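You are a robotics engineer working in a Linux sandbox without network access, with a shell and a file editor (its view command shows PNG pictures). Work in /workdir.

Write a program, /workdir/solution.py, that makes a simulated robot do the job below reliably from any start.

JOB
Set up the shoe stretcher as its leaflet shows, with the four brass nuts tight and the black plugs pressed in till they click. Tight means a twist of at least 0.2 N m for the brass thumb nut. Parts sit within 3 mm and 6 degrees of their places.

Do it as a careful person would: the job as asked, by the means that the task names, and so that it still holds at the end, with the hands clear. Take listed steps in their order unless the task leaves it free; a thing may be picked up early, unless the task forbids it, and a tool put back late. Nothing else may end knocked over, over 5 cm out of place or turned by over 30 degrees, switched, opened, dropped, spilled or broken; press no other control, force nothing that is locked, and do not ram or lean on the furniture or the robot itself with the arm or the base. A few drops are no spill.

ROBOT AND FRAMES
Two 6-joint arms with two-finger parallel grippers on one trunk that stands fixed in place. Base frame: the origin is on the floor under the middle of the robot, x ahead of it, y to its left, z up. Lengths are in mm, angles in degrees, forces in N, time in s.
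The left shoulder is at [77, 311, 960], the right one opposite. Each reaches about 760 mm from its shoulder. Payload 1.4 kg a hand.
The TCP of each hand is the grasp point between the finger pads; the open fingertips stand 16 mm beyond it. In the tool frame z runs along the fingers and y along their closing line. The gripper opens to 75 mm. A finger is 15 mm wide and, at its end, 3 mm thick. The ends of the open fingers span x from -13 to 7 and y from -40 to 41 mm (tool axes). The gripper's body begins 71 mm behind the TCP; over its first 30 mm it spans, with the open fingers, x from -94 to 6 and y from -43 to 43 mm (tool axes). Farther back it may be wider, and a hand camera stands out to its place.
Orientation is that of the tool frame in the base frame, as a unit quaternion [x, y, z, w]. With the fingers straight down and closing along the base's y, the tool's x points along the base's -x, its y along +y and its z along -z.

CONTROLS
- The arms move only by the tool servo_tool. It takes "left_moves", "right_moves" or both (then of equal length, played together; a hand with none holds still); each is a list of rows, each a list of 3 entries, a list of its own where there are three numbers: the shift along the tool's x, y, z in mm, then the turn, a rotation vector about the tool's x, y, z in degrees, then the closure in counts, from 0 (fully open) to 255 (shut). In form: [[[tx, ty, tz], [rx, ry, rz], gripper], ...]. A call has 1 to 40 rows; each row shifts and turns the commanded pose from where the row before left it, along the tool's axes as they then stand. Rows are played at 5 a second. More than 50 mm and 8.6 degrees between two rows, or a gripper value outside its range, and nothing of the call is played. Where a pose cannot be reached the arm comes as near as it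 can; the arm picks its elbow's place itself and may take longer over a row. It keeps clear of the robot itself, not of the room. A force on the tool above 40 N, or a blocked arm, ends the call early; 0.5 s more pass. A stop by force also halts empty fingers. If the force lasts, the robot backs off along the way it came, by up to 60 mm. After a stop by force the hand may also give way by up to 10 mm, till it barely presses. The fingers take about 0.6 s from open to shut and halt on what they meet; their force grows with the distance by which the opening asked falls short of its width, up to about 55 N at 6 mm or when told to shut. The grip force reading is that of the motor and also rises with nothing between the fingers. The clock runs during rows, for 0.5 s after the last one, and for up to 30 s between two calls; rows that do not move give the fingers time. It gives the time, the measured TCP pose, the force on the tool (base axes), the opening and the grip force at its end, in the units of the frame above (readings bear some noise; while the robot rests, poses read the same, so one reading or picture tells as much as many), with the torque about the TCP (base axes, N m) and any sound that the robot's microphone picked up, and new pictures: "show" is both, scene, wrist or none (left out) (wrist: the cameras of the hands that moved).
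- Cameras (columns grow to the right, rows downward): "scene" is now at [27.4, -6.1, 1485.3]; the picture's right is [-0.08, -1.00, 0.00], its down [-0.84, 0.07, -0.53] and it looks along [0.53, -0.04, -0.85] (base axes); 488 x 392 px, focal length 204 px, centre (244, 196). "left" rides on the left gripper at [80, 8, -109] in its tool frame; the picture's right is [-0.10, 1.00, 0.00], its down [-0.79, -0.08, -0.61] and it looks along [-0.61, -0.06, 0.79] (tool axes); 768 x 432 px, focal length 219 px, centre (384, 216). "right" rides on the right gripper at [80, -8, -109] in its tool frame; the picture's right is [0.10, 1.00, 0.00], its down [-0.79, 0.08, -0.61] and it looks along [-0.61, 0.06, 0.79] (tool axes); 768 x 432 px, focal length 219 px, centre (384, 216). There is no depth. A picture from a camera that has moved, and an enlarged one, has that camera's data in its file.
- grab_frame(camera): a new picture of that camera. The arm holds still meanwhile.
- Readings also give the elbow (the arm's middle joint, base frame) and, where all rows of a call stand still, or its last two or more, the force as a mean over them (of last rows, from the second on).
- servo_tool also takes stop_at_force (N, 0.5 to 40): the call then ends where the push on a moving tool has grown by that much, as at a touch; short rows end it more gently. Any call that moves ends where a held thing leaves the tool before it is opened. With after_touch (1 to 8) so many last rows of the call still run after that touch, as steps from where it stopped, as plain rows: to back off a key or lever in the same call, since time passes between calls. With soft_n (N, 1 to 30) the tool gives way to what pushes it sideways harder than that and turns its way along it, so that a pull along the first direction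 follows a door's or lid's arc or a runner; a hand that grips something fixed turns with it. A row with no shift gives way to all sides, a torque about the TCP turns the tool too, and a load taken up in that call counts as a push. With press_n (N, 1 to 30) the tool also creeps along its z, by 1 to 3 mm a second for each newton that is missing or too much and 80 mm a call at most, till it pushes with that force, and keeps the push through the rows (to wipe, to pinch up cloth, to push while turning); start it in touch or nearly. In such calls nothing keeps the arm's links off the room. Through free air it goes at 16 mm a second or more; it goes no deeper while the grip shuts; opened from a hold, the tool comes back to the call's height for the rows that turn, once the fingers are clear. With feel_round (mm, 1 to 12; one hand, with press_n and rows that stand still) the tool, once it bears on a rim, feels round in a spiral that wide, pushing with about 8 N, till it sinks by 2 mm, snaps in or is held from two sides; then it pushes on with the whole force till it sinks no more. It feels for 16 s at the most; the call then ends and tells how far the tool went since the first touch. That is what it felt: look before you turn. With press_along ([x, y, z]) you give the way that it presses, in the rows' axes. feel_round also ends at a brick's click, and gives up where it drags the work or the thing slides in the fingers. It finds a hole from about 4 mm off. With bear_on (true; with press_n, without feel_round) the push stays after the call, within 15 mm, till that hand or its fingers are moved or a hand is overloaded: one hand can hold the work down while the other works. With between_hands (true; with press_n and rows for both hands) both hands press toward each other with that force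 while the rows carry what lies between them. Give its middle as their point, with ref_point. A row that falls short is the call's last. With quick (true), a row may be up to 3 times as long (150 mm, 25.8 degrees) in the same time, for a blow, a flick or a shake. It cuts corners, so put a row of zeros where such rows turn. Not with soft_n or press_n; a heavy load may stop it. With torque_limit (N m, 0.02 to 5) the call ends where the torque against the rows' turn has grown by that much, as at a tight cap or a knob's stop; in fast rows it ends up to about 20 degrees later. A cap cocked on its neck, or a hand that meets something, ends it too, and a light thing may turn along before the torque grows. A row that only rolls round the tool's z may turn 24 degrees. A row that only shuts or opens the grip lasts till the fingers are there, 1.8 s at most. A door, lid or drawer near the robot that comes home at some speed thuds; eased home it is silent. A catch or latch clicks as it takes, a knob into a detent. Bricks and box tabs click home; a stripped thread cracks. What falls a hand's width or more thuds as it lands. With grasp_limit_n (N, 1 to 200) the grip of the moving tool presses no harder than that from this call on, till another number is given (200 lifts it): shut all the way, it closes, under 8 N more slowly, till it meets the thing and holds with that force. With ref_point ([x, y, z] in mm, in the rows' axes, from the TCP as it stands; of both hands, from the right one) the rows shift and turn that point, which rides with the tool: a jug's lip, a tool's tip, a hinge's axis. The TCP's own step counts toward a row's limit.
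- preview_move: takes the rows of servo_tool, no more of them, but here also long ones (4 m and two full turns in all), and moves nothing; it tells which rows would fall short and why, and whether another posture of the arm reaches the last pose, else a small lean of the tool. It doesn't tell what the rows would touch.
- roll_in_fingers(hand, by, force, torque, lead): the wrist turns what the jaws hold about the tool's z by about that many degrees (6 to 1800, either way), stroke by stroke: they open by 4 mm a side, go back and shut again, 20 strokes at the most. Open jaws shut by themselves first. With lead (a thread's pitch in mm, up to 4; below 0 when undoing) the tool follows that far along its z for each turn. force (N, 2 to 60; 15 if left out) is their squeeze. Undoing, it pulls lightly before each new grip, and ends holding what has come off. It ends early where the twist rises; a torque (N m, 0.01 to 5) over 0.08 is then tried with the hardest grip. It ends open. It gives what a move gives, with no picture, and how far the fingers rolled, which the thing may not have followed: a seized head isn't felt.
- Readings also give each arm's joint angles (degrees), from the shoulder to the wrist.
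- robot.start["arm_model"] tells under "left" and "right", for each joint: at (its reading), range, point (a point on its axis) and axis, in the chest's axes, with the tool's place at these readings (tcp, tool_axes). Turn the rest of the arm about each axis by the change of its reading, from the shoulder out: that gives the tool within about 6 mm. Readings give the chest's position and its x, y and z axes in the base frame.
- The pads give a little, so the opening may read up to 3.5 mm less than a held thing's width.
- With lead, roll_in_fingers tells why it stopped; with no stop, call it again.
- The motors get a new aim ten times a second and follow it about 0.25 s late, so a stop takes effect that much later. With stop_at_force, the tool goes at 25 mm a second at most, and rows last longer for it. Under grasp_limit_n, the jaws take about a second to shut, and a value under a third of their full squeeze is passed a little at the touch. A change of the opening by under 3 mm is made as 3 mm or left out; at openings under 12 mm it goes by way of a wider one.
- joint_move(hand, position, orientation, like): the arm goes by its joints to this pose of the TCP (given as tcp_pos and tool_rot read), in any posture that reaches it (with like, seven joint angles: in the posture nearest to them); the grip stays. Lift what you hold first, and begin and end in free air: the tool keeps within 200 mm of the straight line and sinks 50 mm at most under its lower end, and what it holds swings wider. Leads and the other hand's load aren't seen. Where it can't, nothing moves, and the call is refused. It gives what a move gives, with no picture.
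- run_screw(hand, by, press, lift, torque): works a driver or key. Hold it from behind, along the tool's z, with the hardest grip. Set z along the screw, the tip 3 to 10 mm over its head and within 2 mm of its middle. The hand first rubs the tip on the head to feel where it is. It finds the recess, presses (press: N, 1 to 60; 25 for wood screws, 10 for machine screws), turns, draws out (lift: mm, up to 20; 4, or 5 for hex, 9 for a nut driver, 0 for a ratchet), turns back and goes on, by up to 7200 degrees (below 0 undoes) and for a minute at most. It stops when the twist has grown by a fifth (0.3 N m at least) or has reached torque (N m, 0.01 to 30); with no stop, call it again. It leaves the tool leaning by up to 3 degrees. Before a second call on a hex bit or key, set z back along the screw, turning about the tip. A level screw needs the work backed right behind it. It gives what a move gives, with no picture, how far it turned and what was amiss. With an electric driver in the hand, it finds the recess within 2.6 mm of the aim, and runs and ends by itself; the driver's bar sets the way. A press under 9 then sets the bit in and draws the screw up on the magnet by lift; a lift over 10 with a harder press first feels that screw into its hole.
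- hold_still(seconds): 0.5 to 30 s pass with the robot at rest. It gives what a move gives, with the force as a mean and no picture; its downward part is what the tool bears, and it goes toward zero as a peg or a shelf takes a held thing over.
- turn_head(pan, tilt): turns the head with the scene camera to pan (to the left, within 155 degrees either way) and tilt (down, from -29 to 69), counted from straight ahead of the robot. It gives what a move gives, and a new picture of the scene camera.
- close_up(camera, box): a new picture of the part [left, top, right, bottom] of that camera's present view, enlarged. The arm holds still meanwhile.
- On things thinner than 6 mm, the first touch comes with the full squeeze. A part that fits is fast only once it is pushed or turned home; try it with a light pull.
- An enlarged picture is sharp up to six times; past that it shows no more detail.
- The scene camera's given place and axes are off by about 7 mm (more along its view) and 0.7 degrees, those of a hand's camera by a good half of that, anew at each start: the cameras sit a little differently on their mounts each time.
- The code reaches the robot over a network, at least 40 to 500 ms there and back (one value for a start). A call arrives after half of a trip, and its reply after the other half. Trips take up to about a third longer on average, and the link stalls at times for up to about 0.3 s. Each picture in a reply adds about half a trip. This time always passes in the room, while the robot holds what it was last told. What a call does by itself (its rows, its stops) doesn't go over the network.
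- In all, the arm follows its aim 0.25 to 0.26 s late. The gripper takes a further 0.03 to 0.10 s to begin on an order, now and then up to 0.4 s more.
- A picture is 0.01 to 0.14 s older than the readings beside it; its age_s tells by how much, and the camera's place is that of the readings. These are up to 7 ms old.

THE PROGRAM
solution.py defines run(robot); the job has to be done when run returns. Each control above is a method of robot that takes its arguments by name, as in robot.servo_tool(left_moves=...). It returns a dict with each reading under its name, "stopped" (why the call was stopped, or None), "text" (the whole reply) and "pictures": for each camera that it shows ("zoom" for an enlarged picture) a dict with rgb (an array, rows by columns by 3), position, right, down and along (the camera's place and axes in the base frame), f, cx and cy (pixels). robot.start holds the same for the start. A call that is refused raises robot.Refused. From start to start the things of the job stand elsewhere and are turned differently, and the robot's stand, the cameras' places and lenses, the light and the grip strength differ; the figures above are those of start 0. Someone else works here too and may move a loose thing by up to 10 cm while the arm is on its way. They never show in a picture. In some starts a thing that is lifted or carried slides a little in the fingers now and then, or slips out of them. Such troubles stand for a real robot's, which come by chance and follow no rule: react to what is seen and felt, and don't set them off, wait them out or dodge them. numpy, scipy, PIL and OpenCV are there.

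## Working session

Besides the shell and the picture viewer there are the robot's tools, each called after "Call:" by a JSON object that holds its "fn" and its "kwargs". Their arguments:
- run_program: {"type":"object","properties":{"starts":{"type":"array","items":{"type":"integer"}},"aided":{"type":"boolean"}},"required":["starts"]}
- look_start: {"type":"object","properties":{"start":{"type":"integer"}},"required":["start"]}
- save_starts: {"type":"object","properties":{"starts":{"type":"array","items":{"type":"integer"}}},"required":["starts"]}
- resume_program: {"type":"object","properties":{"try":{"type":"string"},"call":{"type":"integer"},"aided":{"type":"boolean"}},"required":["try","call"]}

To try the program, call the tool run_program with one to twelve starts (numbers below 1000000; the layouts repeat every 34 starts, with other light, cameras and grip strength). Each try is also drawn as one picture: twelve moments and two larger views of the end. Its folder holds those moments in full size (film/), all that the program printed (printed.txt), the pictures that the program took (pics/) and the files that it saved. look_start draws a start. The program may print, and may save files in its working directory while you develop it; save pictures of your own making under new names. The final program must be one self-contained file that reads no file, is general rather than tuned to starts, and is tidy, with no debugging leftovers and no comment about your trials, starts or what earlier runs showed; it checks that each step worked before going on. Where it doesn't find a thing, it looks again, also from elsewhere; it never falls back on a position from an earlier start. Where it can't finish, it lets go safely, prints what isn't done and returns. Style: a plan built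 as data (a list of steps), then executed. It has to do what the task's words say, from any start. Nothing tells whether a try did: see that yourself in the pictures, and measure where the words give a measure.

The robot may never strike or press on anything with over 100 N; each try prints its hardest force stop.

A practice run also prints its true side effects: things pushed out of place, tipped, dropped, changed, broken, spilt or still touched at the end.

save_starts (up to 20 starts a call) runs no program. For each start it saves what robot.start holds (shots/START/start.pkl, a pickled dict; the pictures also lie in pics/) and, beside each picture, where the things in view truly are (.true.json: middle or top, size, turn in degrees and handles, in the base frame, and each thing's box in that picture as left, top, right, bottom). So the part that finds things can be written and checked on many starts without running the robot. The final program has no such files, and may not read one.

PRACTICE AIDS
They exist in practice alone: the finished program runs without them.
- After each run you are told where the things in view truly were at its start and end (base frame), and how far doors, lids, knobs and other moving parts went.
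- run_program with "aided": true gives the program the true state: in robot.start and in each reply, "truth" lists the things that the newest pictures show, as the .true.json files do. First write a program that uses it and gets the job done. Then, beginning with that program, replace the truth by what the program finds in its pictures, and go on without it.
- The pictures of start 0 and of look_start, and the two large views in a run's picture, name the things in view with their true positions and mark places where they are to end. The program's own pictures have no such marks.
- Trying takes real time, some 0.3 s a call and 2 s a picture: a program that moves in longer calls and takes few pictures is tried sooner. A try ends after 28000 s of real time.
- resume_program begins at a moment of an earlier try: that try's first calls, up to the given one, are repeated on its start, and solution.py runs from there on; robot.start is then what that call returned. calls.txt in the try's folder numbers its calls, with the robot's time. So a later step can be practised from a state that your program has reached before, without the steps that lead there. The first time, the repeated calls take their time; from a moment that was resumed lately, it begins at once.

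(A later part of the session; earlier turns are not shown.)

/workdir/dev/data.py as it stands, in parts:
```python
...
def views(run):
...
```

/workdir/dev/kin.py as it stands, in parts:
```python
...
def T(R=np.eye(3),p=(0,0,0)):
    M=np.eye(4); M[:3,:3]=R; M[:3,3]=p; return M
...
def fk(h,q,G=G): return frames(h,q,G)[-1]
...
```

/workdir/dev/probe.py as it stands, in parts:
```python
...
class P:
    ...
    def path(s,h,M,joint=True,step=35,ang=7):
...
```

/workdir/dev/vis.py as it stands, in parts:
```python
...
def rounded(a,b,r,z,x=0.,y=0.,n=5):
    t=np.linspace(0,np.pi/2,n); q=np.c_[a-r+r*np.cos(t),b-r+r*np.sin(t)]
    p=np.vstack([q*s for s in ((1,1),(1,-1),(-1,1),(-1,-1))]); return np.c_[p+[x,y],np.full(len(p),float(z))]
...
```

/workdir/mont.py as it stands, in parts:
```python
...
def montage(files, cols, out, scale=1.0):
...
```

```bash
mkdir -p /workdir/src && cd /workdir/src && cat > a_geometry.py <<'EOF'
import cv2
import numpy as np
from scipy import ndimage
from scipy.spatial import ConvexHull
from scipy.spatial.transform import Rotation

# ---------------------------------------------------------------- geometry
# Poses are 4 x 4 matrices (or stacks of them); mm and degrees throughout.


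def unit(v):
    return v / np.maximum(np.linalg.norm(v, axis=-1, keepdims=True), 1e-12)


def ramp(x, zero, one):
    return np.clip((x - zero) / (one - zero), 0, 1)


def wrap(angle):
    return (angle + 180) % 360 - 180


def shift(x=0., y=0., z=0.):
    pose = np.zeros(np.broadcast(x, y, z).shape + (4, 4)) + np.eye(4)
    pose[..., 0, 3], pose[..., 1, 3], pose[..., 2, 3] = x, y, z
    return pose


def turn(axis, angle):
    i, j = {"x": (1, 2), "y": (2, 0), "z": (0, 1)}[axis]
    c, s = np.cos(np.radians(angle)), np.sin(np.radians(angle))
    pose = np.zeros(np.shape(angle) + (4, 4)) + np.eye(4)
    pose[..., i, i], pose[..., i, j], pose[..., j, i], pose[..., j, j] = c, -s, s, c
    return pose


def frame(axes, origin):
    pose = np.zeros(np.shape(axes)[:-2] + (4, 4)) + np.eye(4)
    pose[..., :3, :3], pose[..., :3, 3] = axes, origin
    return pose


def inv(pose):
    axes = np.swapaxes(pose[..., :3, :3], -1, -2)
    return frame(axes, -(axes @ pose[..., :3, 3:])[..., 0])


def at(pose, points):
    return np.asarray(points, float) @ np.swapaxes(pose[..., :3, :3], -1, -2) + (
        pose[:3, 3] if pose.ndim == 2 else pose[..., None, :3, 3])


def twist(six):
    """The pose with this shift and rotation vector."""
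    six = np.asarray(six, float)
    axes = Rotation.from_rotvec(six[..., 3:].reshape(-1, 3), degrees=True).as_matrix()
    return frame(axes.reshape(six.shape[:-1] + (3, 3)), six[..., :3])


def untwist(pose):
    vector = Rotation.from_matrix(pose[..., :3, :3].reshape(-1, 3, 3)).as_rotvec(degrees=True)
    return np.concatenate([pose[..., :3, 3], vector.reshape(pose.shape[:-2] + (3,))], -1)


def spread(*deviations):
    return np.diag(np.square(np.array(deviations, float)))


def carried(covariance, pose):
    """The covariance of a small twist of a frame, as felt by a frame at pose in it."""
    axes, (x, y, z) = pose[:3, :3].T, np.radians(pose[:3, 3])
    lever = np.array([[0, z, -y], [-z, 0, x], [y, -x, 0]])
    carry = np.block([[axes, axes @ lever], [np.zeros((3, 3)), axes]])
    return carry @ covariance @ carry.T


def heading(pose):
    return np.degrees(np.arctan2(pose[..., 1, 0], pose[..., 0, 0]))


def lean(pose):
    return np.degrees(np.arccos(np.clip(pose[..., 2, 2], -1, 1)))


def circle(radius, z, x=0., y=0., n=24):
    a = np.arange(n) * 2 * np.pi / n
    return np.c_[x + radius * np.cos(a), y + radius * np.sin(a), np.full(n, float(z))]


def lathe(profile, x=0., y=0., n=24):
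    return np.vstack([circle(radius, z, x, y, n) for radius, z in profile])


def box(xs, ys, zs):
    return np.array([(x, y, z) for x in xs for y in ys for z in zs], float)


class Solid:
    """A convex piece, with points sampled along its edges."""

    def __init__(self, points, stuff=None, step=2.):
        hull = ConvexHull(points)
        self.stuff, self.points = stuff, hull.points[hull.vertices]
        self.planes = hull.equations[np.unique(hull.equations.round(4), axis=0, return_index=True)[1]]
        self.centre = (self.points.min(0) + self.points.max(0)) / 2
        self.radius = np.linalg.norm(self.points - self.centre, axis=1).max()
        face, k = np.nonzero(hull.neighbors > np.arange(len(hull.neighbors))[:, None])
        one, two = hull.equations[face, :3], hull.equations[hull.neighbors[face, k], :3]
        a, b = (hull.points[hull.simplices[face, (k + i) % 3]] for i in (1, 2))
        length = np.linalg.norm(b - a, axis=1)
        count = np.ceil(length / step).astype(int) * ((one * two).sum(1) < 1 - 1e-7)
        edge = np.repeat(np.arange(len(a)), count)
        part = (np.arange(len(edge)) - np.repeat(np.cumsum(count) - count, count) + .5) / count[edge]
        self.samples = a[edge] + part[:, None] * (b - a)[edge]
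        self.along, self.length = unit(b - a)[edge], length[edge] / count[edge]
        self.one, self.two = one[edge], two[edge]

    def outline(self, eye):
        """Points, directions, outward directions and lengths of the outline as seen from eye."""
        ray = eye - self.samples
        k = ((self.one * ray).sum(1) > 0) != ((self.two * ray).sum(1) > 0)
        return self.samples[k], self.along[k], (self.one + self.two)[k], self.length[k]

    def hides(self, eye, points, grow):
        ray = points - eye
        t = np.clip(((self.centre - eye) * ray).sum(1) / (ray * ray).sum(1), 0, 1)
        near = np.linalg.norm(eye + t[:, None] * ray - self.centre, axis=1) < self.radius + grow
        if near.any():
            rate = ray[near] @ self.planes[:, :3].T
            rate[np.abs(rate) < 1e-9] = 1e-9
            t = (grow - self.planes[:, :3] @ eye - self.planes[:, 3]) / rate
            near[near] = np.where(rate < 0, t, 0).max(1) < np.minimum(np.where(rate > 0, t, 1).min(1), 1)
        return near


class Shape:
    """Convex pieces and the mouths of holes (x, y, radius) in a top face of height top(x)."""

    def __init__(self, solids, holes=(), top=None):
        self.solids, self.holes = solids, np.array(holes, float).reshape(-1, 3)
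        self.points = np.vstack([solid.points for solid in solids])
        self.centre = (self.points.min(0) + self.points.max(0)) / 2
        self.radius = np.linalg.norm(self.points - self.centre, axis=1).max()
        self.top, self.rims = top, []
        for x, y, radius in holes:
            rim, out = circle(radius, 0, x, y, 16), circle(1, 0, n=16)
            rim[:, 2] = top(rim[:, 0])
            out[:, 2] = top(rim[:, 0] + out[:, 0]) - rim[:, 2]
            along = unit(np.roll(rim, -1, 0) - np.roll(rim, 1, 0))
            self.rims.append((rim, along, out, np.full(16, radius * np.pi / 8)))
EOF
cat > b_shapes.py <<'EOF'


# ---------------------------------------------------------------- the kit
# The world frame is the base plate's: origin in the middle of its top, x away from the robot.
# A wooden or metal part has its origin at the foot of its rear hole and x toward its toe.

TABLE = -17.
PIN_HOLE, PLUG_HOLE = 4.45, 3.35
STRETCHER = 66.
HEEL_POST, INSTEP_POST, POST_TOP = -108., -8., 62.
DOWEL_TOP, PIN_TOP = 38.6, 16.6
INNER_PIN, OUTER_PIN = (-3., 39.), (-3., 95.)


def block(stuff, outline, height, slopes, rounding, holes, side=1):
    """A prism whose top falls off from given x on and whose upper edge is rounded."""
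    def top(x):
        return height - sum(slope * np.maximum(0, x - start) for start, slope in slopes) + 0 * x

    rim = np.array(outline, float)
    ahead = unit(np.roll(rim, -1, 0) - rim)
    behind = np.roll(ahead, 1, 0)
    out = (ahead + behind)[:, ::-1] * (-1, 1) / (1 + (ahead * behind).sum(1))[:, None]
    out /= np.maximum(1, np.linalg.norm(out, axis=1, keepdims=True) / 1.5)
    layers = [np.c_[rim, 0 * rim[:, 0]]]
    for inset, drop in ((0, 1), (.3, .3), (1, 0)) if rounding[0] > 1 else ((0, 1), (1, 0)):
        ring = rim - inset * rounding[0] * out
        layers.append(np.c_[ring, top(ring[:, 0]) - drop * rounding[1]])
    return Shape([Solid(np.vstack(layers) * (1, side, 1), stuff)], [(x, side * y, r) for x, y, r in holes], top)


def mirrored(half):
    return half + [(x, -y) for x, y in half[::-1] if y]


def outer_toe(side):
    outline = [(-17.3, 2), (-14.2, 11.8), (.1, 14.2), (21, 17.5), (35.5, 18.8), (50.2, 18.4), (66.5, 16),
               (78.2, 12.9), (89.9, 8.7), (100.5, 3.7), (110.8, -2.3), (123.1, -12), (129.4, -22),
               (128.6, -26.8), (101.2, -27.4), (74.4, -26.8), (59.8, -25.3), (47.1, -23.3), (19.4, -18.4),
               (-.8, -13.8), (-13.3, -7.6)]
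    holes = [(0, 0, PIN_HOLE), (95, -11, PIN_HOLE), (59.3, 0, PLUG_HOLE)]
    return block("wood", outline, 26, [(70, .08), (104, .12)], (4.6, 3.1), holes, side)


def inner_toe(side):
    outline = [(-17.2, 1), (-14.5, 6.8), (-1.1, 12.1), (19.1, 17), (46.2, 21.3), (62.7, 23.6), (75.9, 24.2),
               (100, 24.5), (123.1, 24), (135.2, 22.7), (136.2, 7.7), (128.2, -3), (117, -9.4), (106, -13.7),
               (92.6, -15.9), (79.8, -17), (69, -17.2), (54.5, -17.3), (37.8, -16.5), (9.3, -12.9), (-14.6, -9)]
    holes = [(0, 0, PIN_HOLE), (101, 5, PIN_HOLE), (67.2, .7, PLUG_HOLE)]
    return block("wood", outline, 26, [(76, .09), (92, .1)], (3.7, 2.8), holes, side)


HEEL = mirrored([(-26.1, 0), (-25.1, 9.6), (-22.3, 17), (-17.1, 22.8), (-9.4, 26.3), (0, 28.2), (11, 29),
                 (28.6, 28.9), (42.7, 28.3), (45.5, 16), (46, 0)])
INSTEP = mirrored([(-18.3, 0), (-17.6, 11.6), (-14.3, 20.9), (-9, 27.1), (-1.4, 29), (12, 28.8), (21.8, 28),
                   (35.7, 25.2), (42.4, 18.3), (45.6, 8.4), (46, 0)])
HEEL_HOLES = [(0, 0, PIN_HOLE), (24, 0, PIN_HOLE)]
INSTEP_HOLES = [(0, 0, PIN_HOLE), (22, 0, PIN_HOLE)]

SHAPES = {
    "heel riser": block("blue", HEEL, 12, [], (.5, .5), HEEL_HOLES),
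    "heel block": block("wood", HEEL, 34, [], (7.7, 6.8), HEEL_HOLES),
    "instep block": block("brown", INSTEP, 20, [(10.8, .26)], (4.9, 4.2), INSTEP_HOLES),
    "wedge": block("grey", mirrored([(-12.1, 13.6), (31.1, 6.6)]), 26, [], (.6, .7), INSTEP_HOLES),
    "left inner toe": inner_toe(1),
    "right inner toe": inner_toe(-1),
    "left outer toe": outer_toe(1),
    "right outer toe": outer_toe(-1),
    # The plug's origin is under its head, the nut's in its lower face.
    "plug": Shape([Solid(lathe([(9, 0), (9, 7.5), (7.6, 10.3), (4.5, 12)]), "black", 1.5),
                   Solid(lathe([(3, 0), (3, -9.2), (2.2, -10)], n=12), "black", 1.5)]),
    "nut": Shape([Solid(lathe([(13.2, 0), (13.2, 14)]), "brass")], [(0, 0, 4.2)], lambda x: 14 + 0 * x),
}

PINS = [(x, side * y, top) for side in (1, -1) for x, y, top in (
    (HEEL_POST, STRETCHER, POST_TOP), (HEEL_POST + 24, STRETCHER, DOWEL_TOP),
    (INSTEP_POST, STRETCHER, POST_TOP), (INSTEP_POST + 22, STRETCHER, DOWEL_TOP),
    (*INNER_PIN, PIN_TOP), (98, 44, PIN_TOP), (*OUTER_PIN, PIN_TOP), (92, 84, PIN_TOP))]


def base_plate():
    slab = [lathe([(15, TABLE), (15, -.7), (14.3, 0)], x, y, 16) for x in (-135, 135) for y in (-110, 110)]
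    tips = [lathe([(4, top - 15)] * (top == POST_TOP) + [(3.9, top - 1.55), (3.1, top)], x, y, 16)
            for x, y, top in PINS]
    return Shape([Solid(np.vstack(slab), "red", 4)] + [Solid(tip, "steel") for tip in tips])


PLATE = base_plate()
SHAFTS = Shape([Solid(lathe([(4, 0), (4, top)], x, y, 8)) for x, y, top in PINS])


def finger(side, gap):
    """The tip, the root and the rear wing of a finger, from sections (z, x from, x to, inside, outside)."""
    pieces = ([(16, -5, 6.5, .6, 3), (4, -16, 6.5, 0, 5.3), (-13.5, -32, 6.5, .6, 8.5)],
              [(-13.5, -32, 6.5, .6, 8.5), (-33, -50, 6.5, 1.5, 16), (-55, -70, 6.5, 2.5, 24),
               (-66, -70, 6.5, 2.5, 24)],
              [(-42, -66, -50, 2, 19), (-52, -94, -50, 2.5, 24), (-66, -94, -50, 2.5, 24)])
    return [np.vstack([box((a, b), side * (gap / 2 + np.array([inside, outside])), (z,))
                       for z, a, b, inside, outside in piece]) for piece in pieces]


PALM = box((-94, 6.5), (-42, 42), (-56, -86))


def hand_shape(gap):
    return Shape([Solid(piece) for side in (1, -1) for piece in finger(side, gap)] + [Solid(PALM)])
EOF
cat > c_vision.py <<'EOF'


# ---------------------------------------------------------------- vision


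class View:
    """A picture with its lens, white-balanced."""

    def __init__(self, picture, white=None):
        raw = np.asarray(picture["rgb"])
        self.f, self.centre = picture["f"], np.array([picture["cx"], picture["cy"]]) - .5
        self.size = np.array(raw.shape[1::-1])
        self.white = white_of(raw) if white is None else white
        self.rgb = cv2.GaussianBlur(raw.astype(np.float32), (0, 0), .7) / np.float32(self.white)
        u, _, v = np.linalg.svd(np.array([picture["right"], picture["down"], picture["along"]]).T)
        self.given = frame(u @ v, picture["position"])

    def pixels(self, points):
        return self.f * points[..., :2] / np.maximum(points[..., 2:], 1e-3) + self.centre

    def shows(self, points, margin=4):
        pixels = self.pixels(points)
        return (points[..., 2] > 10) & (pixels > margin).all(-1) & (pixels < self.size - 1 - margin).all(-1)

    def sample(self, pixels):
        pixels = pixels.astype(np.float32)
        return cv2.remap(self.rgb, pixels[..., 0], pixels[..., 1], cv2.INTER_LINEAR, borderMode=cv2.BORDER_REPLICATE)


def white_of(rgb):
    colours = cv2.blur(rgb, (3, 3))[::3, ::3].reshape(-1, 3).astype(float)
    colours = colours[colours.max(1) < 250]
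    colours = colours[colours.min(1) >= np.percentile(colours.min(1), 85)]
    return np.median(colours / colours.mean(1, keepdims=True), 0)


def tones(rgb):
    """Hue, saturation and brightness."""
    total = rgb.sum(-1) + 12
    a, b = (rgb[..., 0] - rgb[..., 1]) / total, (rgb[..., 1] - rgb[..., 2]) / total
    return np.degrees(np.arctan2(b, a)), np.hypot(a, b), total / 3 - 4


HUES = {"red": (-45, -25, 12, 22, .04, .11), "wood": (24, 36, 62, 70, .04, .10),
        "brown": (4, 12, 34, 46, .03, .08), "brass": (45, 60, 95, 110, .15, .25),
        "blue": (-165, -150, -105, -90, .06, .16)}


def likeness(stuff, rgb):
    hue, saturation, brightness = tones(rgb)
    if stuff in HUES:
        a, b, c, d, pale, full = HUES[stuff]
        return np.minimum(ramp(hue, a, b), ramp(hue, d, c)) * ramp(saturation, pale, full)
    if stuff == "steel":
        return ramp(saturation, .17, .06)
    return -1.6 * np.log(brightness + 8)


def find_edges(view, stuff, pixels, normals, reach):
    """How far along its normal each point has an edge with stuff on the inner side, and how clearly."""
    w = 3
    steps = np.arange(-reach - w, reach + w + 1.)
    rgb = view.sample(pixels[:, None] + steps[:, None] * normals[:, None])
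    change = np.linalg.norm(rgb[:, w + 1:1 - w] - rgb[:, w - 1:-w - 1], axis=-1)
    if stuff == "grey":
        clear = ramp(change / (rgb[:, w:-w].mean(-1) + 30), 0, .3)
    else:
        sums = np.cumsum(np.pad(likeness(stuff, rgb), ((0, 0), (1, 0))), 1)
        k = np.arange(w, len(steps) - w)
        clear = np.minimum((sums[:, k] - sums[:, k - w] - sums[:, k + w + 1] + sums[:, k + 1]) / w, 1)
    steps, rows = steps[w:-w], np.arange(len(pixels))
    k = (clear * (1 - .4 * (steps / reach) ** 2)).argmax(1)
    strength = ramp(clear[rows, k], .2, .6)
    k = np.clip((change * (np.abs(steps - steps[k][:, None]) <= 1)).argmax(1), 1, len(steps) - 2)
    a, b, c = change[rows, k - 1], change[rows, k], change[rows, k + 1]
    return steps[k] + np.clip(.5 * (a - c) / np.minimum(a - 2 * b + c, -1e-3), -.6, .6), strength


def visible_edges(view, shape, pose, cover):
    """The shape's outline and hole rims that the view should show, by stuff; cover: (shape, pose) in the way."""
    eye = inv(pose)[:3, 3]
    groups = [(solid.stuff, solid.outline(eye)) for solid in shape.solids]
    groups += [("hole", rim) for rim in shape.rims if unit(eye - rim[0][0])[2] > .25]
    stuffs = np.concatenate([np.full(len(group[0]), stuff, "U5") for stuff, group in groups])
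    owner = np.concatenate([np.full(len(group[0]), i) for i, (_, group) in enumerate(groups)])
    points, along, out, length = (np.concatenate(column) for column in zip(*(group for _, group in groups)))
    keep = view.shows(at(pose, points))
    keep &= (stuffs != "steel") | (out[:, 2] > -.5)
    for i, solid in enumerate(shape.solids if len(shape.solids) > 1 else ()):
        test = keep & (owner != i)
        keep[test] = ~solid.hides(eye, points[test], .4)
        if solid.stuff == "black":
            keep[test & keep] = ~solid.hides(eye, eye + 2 * (points[test & keep] - eye), .4)
    for other, other_pose in cover:
        into = inv(other_pose) @ pose
        for solid in other.solids:
            keep[keep] = ~solid.hides(at(into, eye), at(into, points[keep]), 1.)
    return stuffs[keep], points[keep], along[keep], out[keep], length[keep]


class Fit:
    """A pose of a shape in a camera: what the picture tells of it, and how much of the outline bears it out."""

    def __init__(self, pose, told=np.zeros((6, 6)), share=0., length=0., holes=0.):
        self.pose, self.told, self.share, self.length, self.holes = pose, told, share, length, holes


def track(view, shape, guess, doubt, cover=(), widths=(6, 3, 1.5, 1)):
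    """Fits the shape's pose in the camera to the picture's edges, searching within widths (mm) in turn."""
    pose, prior, fit = guess, np.linalg.inv(doubt), Fit(guess)
    for width in widths:
        stuffs, points, along, out, length = visible_edges(view, shape, pose, cover)
        if len(points) < 6:
            return Fit(pose)
        seen = at(pose, points)
        normals = np.cross(seen, along @ pose[:3, :3].T)
        normals = unit(normals[:, :2] * np.sign((normals * (out @ pose[:3, :3].T)).sum(1))[:, None])
        pixels, scale = view.pixels(seen), view.f / seen[:, 2]
        strength = np.zeros(len(points))
        for stuff in np.unique(stuffs):
            k = stuffs == stuff
            reach = min(width, 4 if stuff == "hole" else 8 if stuff == "steel" else width) * np.median(scale[k])
            offset, strength[k] = find_edges(view, stuff, pixels[k], normals[k], int(np.clip(reach, 2, 60)))
            pixels[k] += offset[:, None] * normals[k]
        strength *= (stuffs != "steel") | (width <= 8)
        length = length * np.linalg.norm(np.cross(unit(seen), along @ pose[:3, :3].T), axis=1)
        noise = np.hypot(.35, scale * max(.2, width / 5))
        weight = strength * length / np.where(stuffs == "red", 12, np.where(np.isin(stuffs, ("hole", "steel")), 3, 6))
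        for _ in range(4):
            seen = at(pose, points)
            miss = ((pixels - view.pixels(seen)) * normals).sum(1)
            pull = np.c_[normals, -(normals * seen[:, :2]).sum(1) / seen[:, 2]] * view.f / seen[:, 2:] @ pose[:3, :3]
            slope = np.c_[pull, np.radians(np.cross(points, pull))]
            trust = weight / noise ** 2 / (1 + (miss / noise / 2) ** 2) ** 2
            told = slope.T @ (trust[:, None] * slope)
            pose = pose @ twist(np.linalg.solve(told + prior, slope.T @ (trust * miss) - prior @ untwist(inv(guess) @ pose)))
        agree = length * (strength > .3) * (np.abs(miss) < .6 + .5 * scale)
        rims = np.isin(stuffs, ("hole", "steel"))
        fit = Fit(pose, told, agree.sum() / length.sum(), agree.sum(), agree[rims].sum() / max(length[rims].sum(), 1))
    return fit
EOF
cat > d_arm.py <<'EOF'


# ---------------------------------------------------------------- the arms

SIDES = {"left": -1, "right": 1}
LOWEST = np.array([-148, -88, 20, -88, 2, -118.])
HIGHEST = np.array([173, 118, 175, 88, 178, 118.])
UPPER_ARM, FOREARM, ELBOW_OFFSET, WRIST, TCP = 264., 245., 60., 74., (44., 0., 166.4)
MASSES = ((1, (0, 0, 130), 1.4), (2, (-50, 0, 125), 1.), (3, (0, 0, 50), .45), (4, (0, 0, 30), .4),
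          (5, (0, 0, 70), .7))


def links(sign, q):
    """The frames of the six links and of the tool, in the robot's base frame."""
    steps = (shift(60, -300 * sign, 960) @ turn("z", sign * q[..., 0]), shift(x=20) @ turn("y", q[..., 1]),
             shift(z=UPPER_ARM) @ turn("y", q[..., 2]), shift(-ELBOW_OFFSET, 0, FOREARM) @ turn("y", q[..., 3]),
             shift(z=WRIST) @ turn("x", sign * (q[..., 4] - 90)), turn("z", sign * q[..., 5]), shift(*TCP))
    frames = [steps[0]]
    for step in steps[1:]:
        frames.append(frames[-1] @ step)
    return frames


def angles(sign, tool):
    """The joint angles for a tool pose in the robot's base frame; NaN beyond reach."""
    wrist = (tool @ shift(*np.negative(TCP)))[..., :3, 3] - (60, -300 * sign, 960)
    swing = np.degrees(np.arctan2(wrist[..., 1], wrist[..., 0]))
    local = turn("z", -swing) @ tool
    aside = -np.degrees(np.arcsin(np.clip(local[..., 1, 2], -1, 1)))
    pitch = np.arctan2(local[..., 0, 2], local[..., 2, 2]) % (2 * np.pi)
    out = np.hypot(wrist[..., 0], wrist[..., 1]) - 20 - WRIST * np.sin(pitch)
    up = wrist[..., 2] - WRIST * np.cos(pitch)
    fore = np.hypot(FOREARM, ELBOW_OFFSET)
    cosine = (out ** 2 + up ** 2 - UPPER_ARM ** 2 - fore ** 2) / (2 * UPPER_ARM * fore)
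    bend = np.arccos(np.where(np.abs(cosine) <= 1, cosine, np.nan))
    shoulder = np.degrees(np.arctan2(out, up) - np.arctan2(fore * np.sin(bend), UPPER_ARM + fore * np.cos(bend)))
    elbow = np.degrees(bend + np.arctan2(ELBOW_OFFSET, FOREARM))
    roll = heading(turn("x", -aside) @ turn("y", -np.degrees(pitch)) @ local)
    return np.stack([sign * swing, shoulder, elbow, np.degrees(pitch) - shoulder - elbow, 90 + sign * aside,
                     sign * roll], -1)


def joint_axes(sign, frames):
    return [factor * link[..., :3, k] for link, k, factor in zip(frames, (2, 1, 1, 1, 0, 2), (sign, 1, 1, 1, sign, sign))]


def gravity(sign, q):
    """The torque (N m) of the arm's weight on each joint."""
    frames = links(sign, q)
    axes, torque = joint_axes(sign, frames), np.zeros(q.shape)
    for k, centre, mass in MASSES:
        place = (frames[k] @ np.append(centre, 1))[..., :3]
        for j in range(1, k + 1):
            arm = place - frames[j][..., :3, 3]
            torque[..., j] += mass * 9.81e-3 * (arm[..., 0] * axes[j][..., 1] - arm[..., 1] * axes[j][..., 0])
    return torque


def within(q, margin=3.):
    return ((q > LOWEST + margin) & (q < HIGHEST - margin)).all(-1)


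def hand_pose(yaw, tilt):
    """Fingers down and closing across the heading yaw, leaning by tilt so that they point along it."""
    return turn("z", yaw) @ turn("y", 180 - np.asarray(tilt, float))


class Calibration:
    """Where a hand and its camera truly are for given joint readings, learnt from views of the plate.

    The unknowns: each joint's offset, sag under load and play, the camera's mount, and the arm's base."""

    USUAL = np.r_[np.zeros(6), 0, .06, .06, .45, .45, 0, -.15, -.08, -.02, -.07, -.12, -.08, np.zeros(12)]
    DOUBT = spread(1, 1.5, 1.5, 2.5, 2.5, 2.5, .001, .05, .05, .25, .25, .001, *[.05] * 6,
                   3, 3, 3, .4, .4, .4, 9, 9, 9, .6, .6, 1)
    WOBBLE = spread(.45, .45, .45, .1, .1, .1)

    def __init__(self, sign, base):
        self.sign, self.base = sign, base
        self.mount = frame(np.array([[.0998 * sign, -.7882, -.6073], [.995, .0791 * sign, .0609 * sign],
                                     [0, -.6103, .7922]]), (80, -7.8 * sign, -109.4))
        self.mount = twist(untwist(self.mount))
        self.values, self.doubt = self.USUAL.copy(), self.DOUBT.copy()
        self.views, self.finger_views = [], []

    def tool(self, q, play, load=None, values=None):
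        v = self.values if values is None else values
        load = gravity(self.sign, q) if load is None else load
        true = q + v[..., :6] + v[..., 6:12] * load + v[..., 12:18] * play
        return twist(v[..., 24:30]) @ self.base @ links(self.sign, true)[6]

    def camera(self, values=None):
        return self.mount @ twist((self.values if values is None else values)[..., 18:24])

    def joints(self, tool, play=0.):
        v = self.values
        true = angles(self.sign, inv(twist(v[24:30]) @ self.base) @ tool)
        return true - v[:6] - v[6:12] * gravity(self.sign, true - v[:6]) - v[12:18] * play

    def varied(self):
        return self.values + np.vstack([np.zeros(30), .01 * np.eye(30)])

    def camera_doubt(self, q, play):
        """The covariance of the camera's pose, in its own frame."""
        cameras = self.tool(q, play, values=self.varied()) @ self.camera(self.varied())
        slope = untwist(inv(cameras[0]) @ cameras[1:]).T / .01
        return slope @ self.doubt @ slope.T + carried(self.WOBBLE, self.mount)

    def learn(self, q, play, fit):
        """Takes in a fit of the plate."""
        wobble = carried(self.WOBBLE, self.mount @ fit.pose)
        told = np.linalg.inv(np.linalg.inv(fit.told + 1e-6 * np.eye(6)) + wobble)
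        self.views.append((q, play.copy(), gravity(self.sign, q), fit.pose, np.linalg.cholesky(told).T))
        self.solve()

    def learn_fingers(self, fit):
        """Takes in a fit of the hand's own fingertips."""
        told = np.linalg.inv(np.linalg.inv(fit.told + 1e-6 * np.eye(6)) + spread(.3, .2, .3, .3, .3, .3))
        self.finger_views.append((fit.pose, np.linalg.cholesky(told).T))
        self.solve()

    def solve(self):
        prior = np.linalg.inv(self.DOUBT)
        for _ in range(3):
            varied, misses = self.varied()[:, None], []
            if self.views:
                q, play, load, pose, root = (np.array(column) for column in zip(*self.views))
                miss = untwist(self.tool(q, play, load, varied) @ self.camera(varied) @ pose)
                misses.append((root @ miss[..., None])[..., 0])
            if self.finger_views:
                pose, root = (np.array(column) for column in zip(*self.finger_views))
                misses.append((root @ untwist(self.camera(varied) @ pose)[..., None])[..., 0])
            miss = np.concatenate(misses, 1)
            slope = ((miss[1:] - miss[0]) / .01).reshape(30, -1).T
            trust = np.repeat(1 / (1 + (miss[0] ** 2).sum(1) / 30), 6)
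            self.doubt = np.linalg.inv(prior + slope.T @ (trust[:, None] * slope))
            self.values = self.values - self.doubt @ (slope.T @ (trust * miss[0].ravel()) + prior @ (self.values - self.USUAL))
EOF
cd .. && cat > build.py <<'EOF'
import glob,sys
src="".join(open(f).read() for f in sorted(glob.glob("/workdir/src/[a-z]_*.py")))
open(sys.argv[1] if len(sys.argv)>1 else "/workdir/dev/core.py","w").write(src)
EOF
python3 build.py && cd dev && cat > t1.py <<'EOF'
import core as K, pickle, numpy as np, time, cv2, json
import kin, data
np.set_printoptions(precision=2,suppress=True,linewidth=200)
def load(f,white=None):
    j=json.load(open(f[:-4]+".json")); j["rgb"]=cv2.imread(f)[...,::-1]; v=K.View(j,white); v.raw=j["rgb"]; return v
if __name__=="__main__":
  for st in (3,7):
    C=pickle.load(open(f"cal_008_start{st}.pkl","rb"))
    for h in C:
        s=K.SIDES[h]; cal=K.Calibration(s,K.inv(C[h]["PL"])); print(h,K.untwist(K.inv(cal.mount)@C[h]["mount"])); t=time.time(); out=[]
        q=C[h]["D"][3]["q"]; assert np.allclose(K.links(s,q)[6],kin.fk(h,q)) and np.allclose(K.angles(s,kin.fk(h,q)),q) and np.allclose(K.gravity(s,q),data.gravity(h,q))
        for d in C[h]["D"]:
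            v=load(d["f"]); q,p=d["q"],d["s"]; cam=cal.tool(q,p)@cal.camera(); G=K.inv(cam); D=K.carried(cal.camera_doubt(q,p),G)
            sd=np.sqrt(D[:3,:3].trace()+D[3:,3:].trace()*2**2); w=[x for x in (40,28,20,14,9,6,3) if x<2.5*sd+3]+[1.5,1]
            f=K.track(v,K.PLATE,G,D,[(K.hand_shape(75),K.inv(cal.camera()))],w); e=K.untwist(K.inv(cal.camera()@f.pose)) if 0 else K.untwist(K.inv(cal.tool(q,p))@K.inv(cal.camera()@f.pose))
            out.append((sd,f.share,f.holes,f.length,np.linalg.norm(e[:3])))
            if f.share>.45 and f.length>200: cal.learn(q,p,f)
        print(np.array(out).T[:,:16]); print("late",np.median(np.array(out)[16:],0),len(cal.views),time.time()-t); print(cal.values.reshape(5,6)); print(np.sqrt(np.diag(cal.doubt))[18:24],C[h]["c"][18:24])
        pickle.dump(cal,open(f"calk_{st}_{h}.pkl","wb"))
EOF
python3 t1.py
```

```text
right [ 0.13  0.82 -0.09 -0.08 -0.1   0.15]
[[ 35.83   9.2    5.85   5.67   2.44   1.77   1.3    1.46   1.92   1.42   1.6    1.62   1.77   1.6    1.24   1.57]
 [  0.93   0.81   1.     0.69   0.96   0.79   0.98   0.95   1.     0.85   0.77   0.89   0.91   0.81   0.98   0.78]
 [  0.85   0.53   0.     0.3    0.87   0.41   0.92   0.82   0.91   0.47   0.2    0.63   0.75   0.52   0.91   0.5 ]
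 [818.66 632.78 180.66 616.85 667.09 776.16 683.32 644.05 593.65 810.52 305.14 692.97 512.71 724.6  647.47 347.87]
 [ 10.64   2.59   4.11   6.17   2.56   0.56   1.15   1.18   1.61   1.33   0.81   1.06   1.22   1.44   1.78   0.85]]
late [  1.11   0.9    0.67 707.43   0.76] 49 1.8400084972381592
[[ 0.25  0.58  0.26  0.12  1.45 -1.52]
 [ 0.    0.02  0.04  0.44  0.52  0.  ]
 [-0.12 -0.09 -0.01 -0.07 -0.12 -0.09]
 [ 0.58 -4.21 -3.29 -0.38  0.19  0.08]
 [12.47 11.09  6.73 -0.06 -0.39  0.26]]
[0.86 0.33 0.27 0.03 0.23 0.3 ] [ 0.97 -5.19 -3.1  -0.33  0.17  0.05]
left [-0.42  0.83  0.62 -0.11  0.05 -0.11]
[[ 36.46   5.     4.48   5.24   2.33   2.15   2.43   4.06   1.87   1.91   1.8    1.65   1.46   1.57   1.39   1.34]
 [  0.61   0.67   0.59   0.47   0.93   0.4    0.34   0.99   0.54   0.89   0.98   0.67   0.54   0.59   0.95   0.9 ]
 [  0.06   0.08   0.09   0.32   0.76   0.15   0.34   0.92   0.05   0.86   0.9    0.62   0.05   0.67   0.64   0.6 ]
 [587.24 575.87 549.62 418.99 412.29 348.56 256.31 669.34 442.1  530.42 734.26 553.69 510.23 488.14 626.39 571.06]
 [ 19.27   6.04   6.17  10.5    5.62   3.77   4.22   6.39   3.96   4.01   6.8    3.24   0.95   2.59   1.1    2.24]]
late [  1.2    0.89   0.7  648.     1.17] 46 1.8588316440582275
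[[-0.95  0.31  0.04  1.75 -0.37  0.93]
 [ 0.    0.03  0.04  0.57  0.48  0.  ]
 [-0.17 -0.07  0.05 -0.04 -0.14 -0.13]
 [ 1.62 -2.87  2.56 -0.38  0.01 -0.1 ]
 [14.88  8.    0.55  0.72 -0.74 -0.61]]
[0.84 0.37 0.36 0.03 0.23 0.3 ] [ 1.75 -4.71  2.14 -0.43  0.04 -0.07]
right [-0.35  0.42 -0.85 -0.17 -0.15  0.14]
[[ 34.5    5.17   4.04   1.48   3.77   2.11   1.66   1.6    1.45   1.65   1.23   1.32   1.2    1.36   1.51   1.14]
 [  0.94   0.96   1.     0.96   0.73   0.8    0.77   0.92   0.6    0.81   0.89   0.82   0.94   0.66   0.64   0.96]
 [  0.9    0.88   0.91   0.83   0.26   0.5    0.5    0.78   0.44   0.6    0.62   0.75   0.78   0.44   0.4    0.87]
 [663.92 653.33 596.36 565.47 350.94 594.7  731.87 749.29 565.06 577.86 855.58 672.33 685.01 647.63 661.63 818.96]
 [ 17.54   0.72   2.33   0.5    2.25   1.05   0.96   1.04   0.94   0.76   0.55   0.7    0.84   0.72   1.09   0.73]]
late [  1.08   0.86   0.59 611.82   0.55] 50 1.7566099166870117
[[-0.02  0.67 -0.47 -0.93 -0.04 -1.5 ]
 [ 0.    0.03  0.06  0.37  0.63  0.  ]
 [-0.15 -0.06 -0.01 -0.08 -0.12 -0.08]
 [ 0.27  3.35 -0.38 -0.18  0.37  0.22]
 [ 6.08  7.26  5.86 -0.11 -0.96 -0.15]]
[0.82 0.34 0.29 0.03 0.23 0.3 ] [ 0.83  3.22  0.05 -0.01  0.43  0.19]
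left [-0.82 -0.47 -1.14 -0.14  0.07 -0.02]
[[ 38.57  36.4    7.3    7.06   3.21   1.93   1.76   1.88   1.42   1.23   1.35   1.18   1.22   1.34   1.15   1.45]
 [  0.66   0.64   0.75   0.65   0.54   0.86   0.66   0.81   0.71   0.85   0.91   0.92   0.87   0.95   0.76   0.62]
 [  1.     0.48   0.86   0.64   0.41   0.63   1.     0.97   0.51   0.72   0.81   0.75   0.77   0.77   0.69   0.51]
 [166.13 622.72 711.11 417.01 484.11 680.02 201.99 520.41 773.6  775.47 681.8  685.54 563.59 666.92 802.68 379.66]
 [ 10.19   9.11   3.62   3.88   2.15   1.8    0.9    1.23   0.95   1.48   0.99   1.38   0.55   0.85   0.4    0.4 ]]
late [  1.22   0.77   0.79 594.75   0.5 ] 44 1.7820067405700684
[[-0.04  0.1  -0.07 -2.    0.61 -3.13]
 [ 0.    0.03  0.06  0.3   0.49  0.  ]
 [-0.13 -0.06 -0.02 -0.07 -0.12 -0.07]
 [-0.08 -0.31  3.8  -0.3  -0.3  -0.12]
 [-0.42  3.88  3.28  0.19 -0.42 -0.2 ]]
[0.82 0.39 0.36 0.03 0.23 0.3 ] [ 0.5   0.02  5.17 -0.13 -0.31 -0.18]
```

```bash
cd /workdir/dev && cat > t2.py <<'EOF'
from t1 import *
from scipy.optimize import least_squares
import sys; sys.path.insert(0,"/workdir"); from mont import montage
V=[]
for st in (3,7):
    C=pickle.load(open(f"cal_008_start{st}.pkl","rb"))
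    for h in C:
        cal=pickle.load(open(f"calk_{st}_{h}.pkl","rb")); j=json.load(open(C[h]["D"][0]["f"][:-4]+".json"))
        j["rgb"]=np.uint8(np.percentile([cv2.imread(d["f"])[...,::-1] for d in C[h]["D"]],70,axis=0)); v=K.View(j); v.raw=j["rgb"]; V.append((v,75.05,len(V),cal))
log,vs=data.views("016_start7")
for k,f,e in [x for x in vs if x[0]=="zoom"][-4:-1]: V.append((load(f),e["state"]["right_finger_gap"],2,V[2][3]))
def pts(p,gap,s):
    zt,a0,b0,i0,o0,a1,i1,o1,a2,b2,i2,o2,z1=p
    return np.vstack([K.box((a,b),s*(gap/2+np.array([i,o])),(z,)) for z,a,b,i,o in ((zt,a0+1,b0-1,i0+.4,o0-.6),(zt-1.2,a0-1.1,b0,i0,o0),(z1,a1,b0,i1,o1),(-13,a2,b2,i2,o2))])
p0=np.array([16,-5,6.5,.4,3.2,-16,0,5.3,-32,6.5,.6,8.5,4]); sd=np.array([.3,1,.7,.5,.5,1,.4,.5,1,.7,.5,.7,.01]); p=p0.copy(); m=np.zeros((4,6))
for width in (5,4,3,2,1.5,1,.7,.5):
    obs=[]
    for v,gap,k,cal in V:
        M=K.inv(cal.camera()@K.twist(m[k])); eye=K.inv(M)[:3,3]
        for s in (1,-1):
            P=pts(p,gap,s); so=K.Solid(P,"black",1); X,al,out,ln=so.outline(eye); kk=(X[:,2]>-11)&v.shows(K.at(M,X)); X,al,out=X[kk],al[kk],out[kk]
            seen=K.at(M,X); n=np.cross(seen,al@M[:3,:3].T); n=K.unit(n[:,:2]*np.sign((n*(out@M[:3,:3].T)).sum(1))[:,None]); px=v.pixels(seen)
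            o,w=K.find_edges(v,"black",px,n,int(max(2,width*v.f/140)))
            i,j=np.triu_indices(len(P),1); d=P[j]-P[i]; t=np.clip(((X[:,None]-P[i])*d).sum(-1)/(d*d).sum(-1),0,1); b=np.linalg.norm(P[i]+t[...,None]*d-X[:,None],axis=-1).argmin(1); t=t[np.arange(len(X)),b]
            obs.append((v,gap,k,cal,s,i[b],j[b],t,px+o[:,None]*n,n,w))
    def res(x):
        p,m=x[:13],x[13:].reshape(4,6); r=[(p-p0)/sd]
        for k in range(4): r.append(np.linalg.cholesky(np.linalg.inv(V[k][3].doubt[18:24,18:24])).T@m[k])
        for v,gap,k,cal,s,i,j,t,q,n,w in obs:
            P=pts(p,gap,s); X=P[i]*(1-t[:,None])+P[j]*t[:,None]; r.append(w*((q-v.pixels(K.at(K.inv(cal.camera()@K.twist(m[k])),X)))*n).sum(1)*140/v.f/max(.3,width/3))
        return np.concatenate(r)
    S=least_squares(res,np.r_[p,m.ravel()],loss="soft_l1",max_nfev=6); p,m=S.x[:13],S.x[13:].reshape(4,6)
print(p,"\n",m,np.median(np.abs(S.fun))*.3)
ims=[]
for v,gap,k,cal in V:
    M=K.inv(cal.camera()@K.twist(m[k])); z=1 if v.f>300 else 2.8; im=cv2.resize(v.raw[...,::-1],None,fx=z,fy=z,interpolation=cv2.INTER_CUBIC); im=np.uint8(255*(im/255.)**.6)
    for so in [K.Solid(pts(p,gap,s),"",.7) for s in (1,-1)]+[K.Solid(x,"",.7) for s in (1,-1) for x in K.finger(s,gap)[1:]]+[K.Solid(K.PALM,"",.7)]:
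        for u in ((v.pixels(K.at(M,so.outline(K.inv(M)[:3,3])[0]))+.5)*z-.5).round().astype(int):
            if 0<=u[0]<im.shape[1] and 0<=u[1]<im.shape[0]: im[u[1],u[0]]=(0,255,0)
    ims.append(im if z==1 else im[420:852,700:1468])
montage([ims[i] for i in (0,1,4,6)],2,"/workdir/v/a.png")
EOF
python3 t2.py
```

```text
[ 15.99  -3.81   5.94   0.12   2.82 -14.42   0.01   5.3  -29.8    5.86   0.82   7.87   4.  ] 
 [[ 1.24  0.    0.32 -0.01 -0.32  0.4 ]
 [ 0.59 -0.72  0.86 -0.   -0.15  0.19]
 [-0.19  0.6  -1.01  0.01  0.04 -0.05]
 [-0.12 -0.75  0.76 -0.01  0.03 -0.04]] 0.044349466232442014
```

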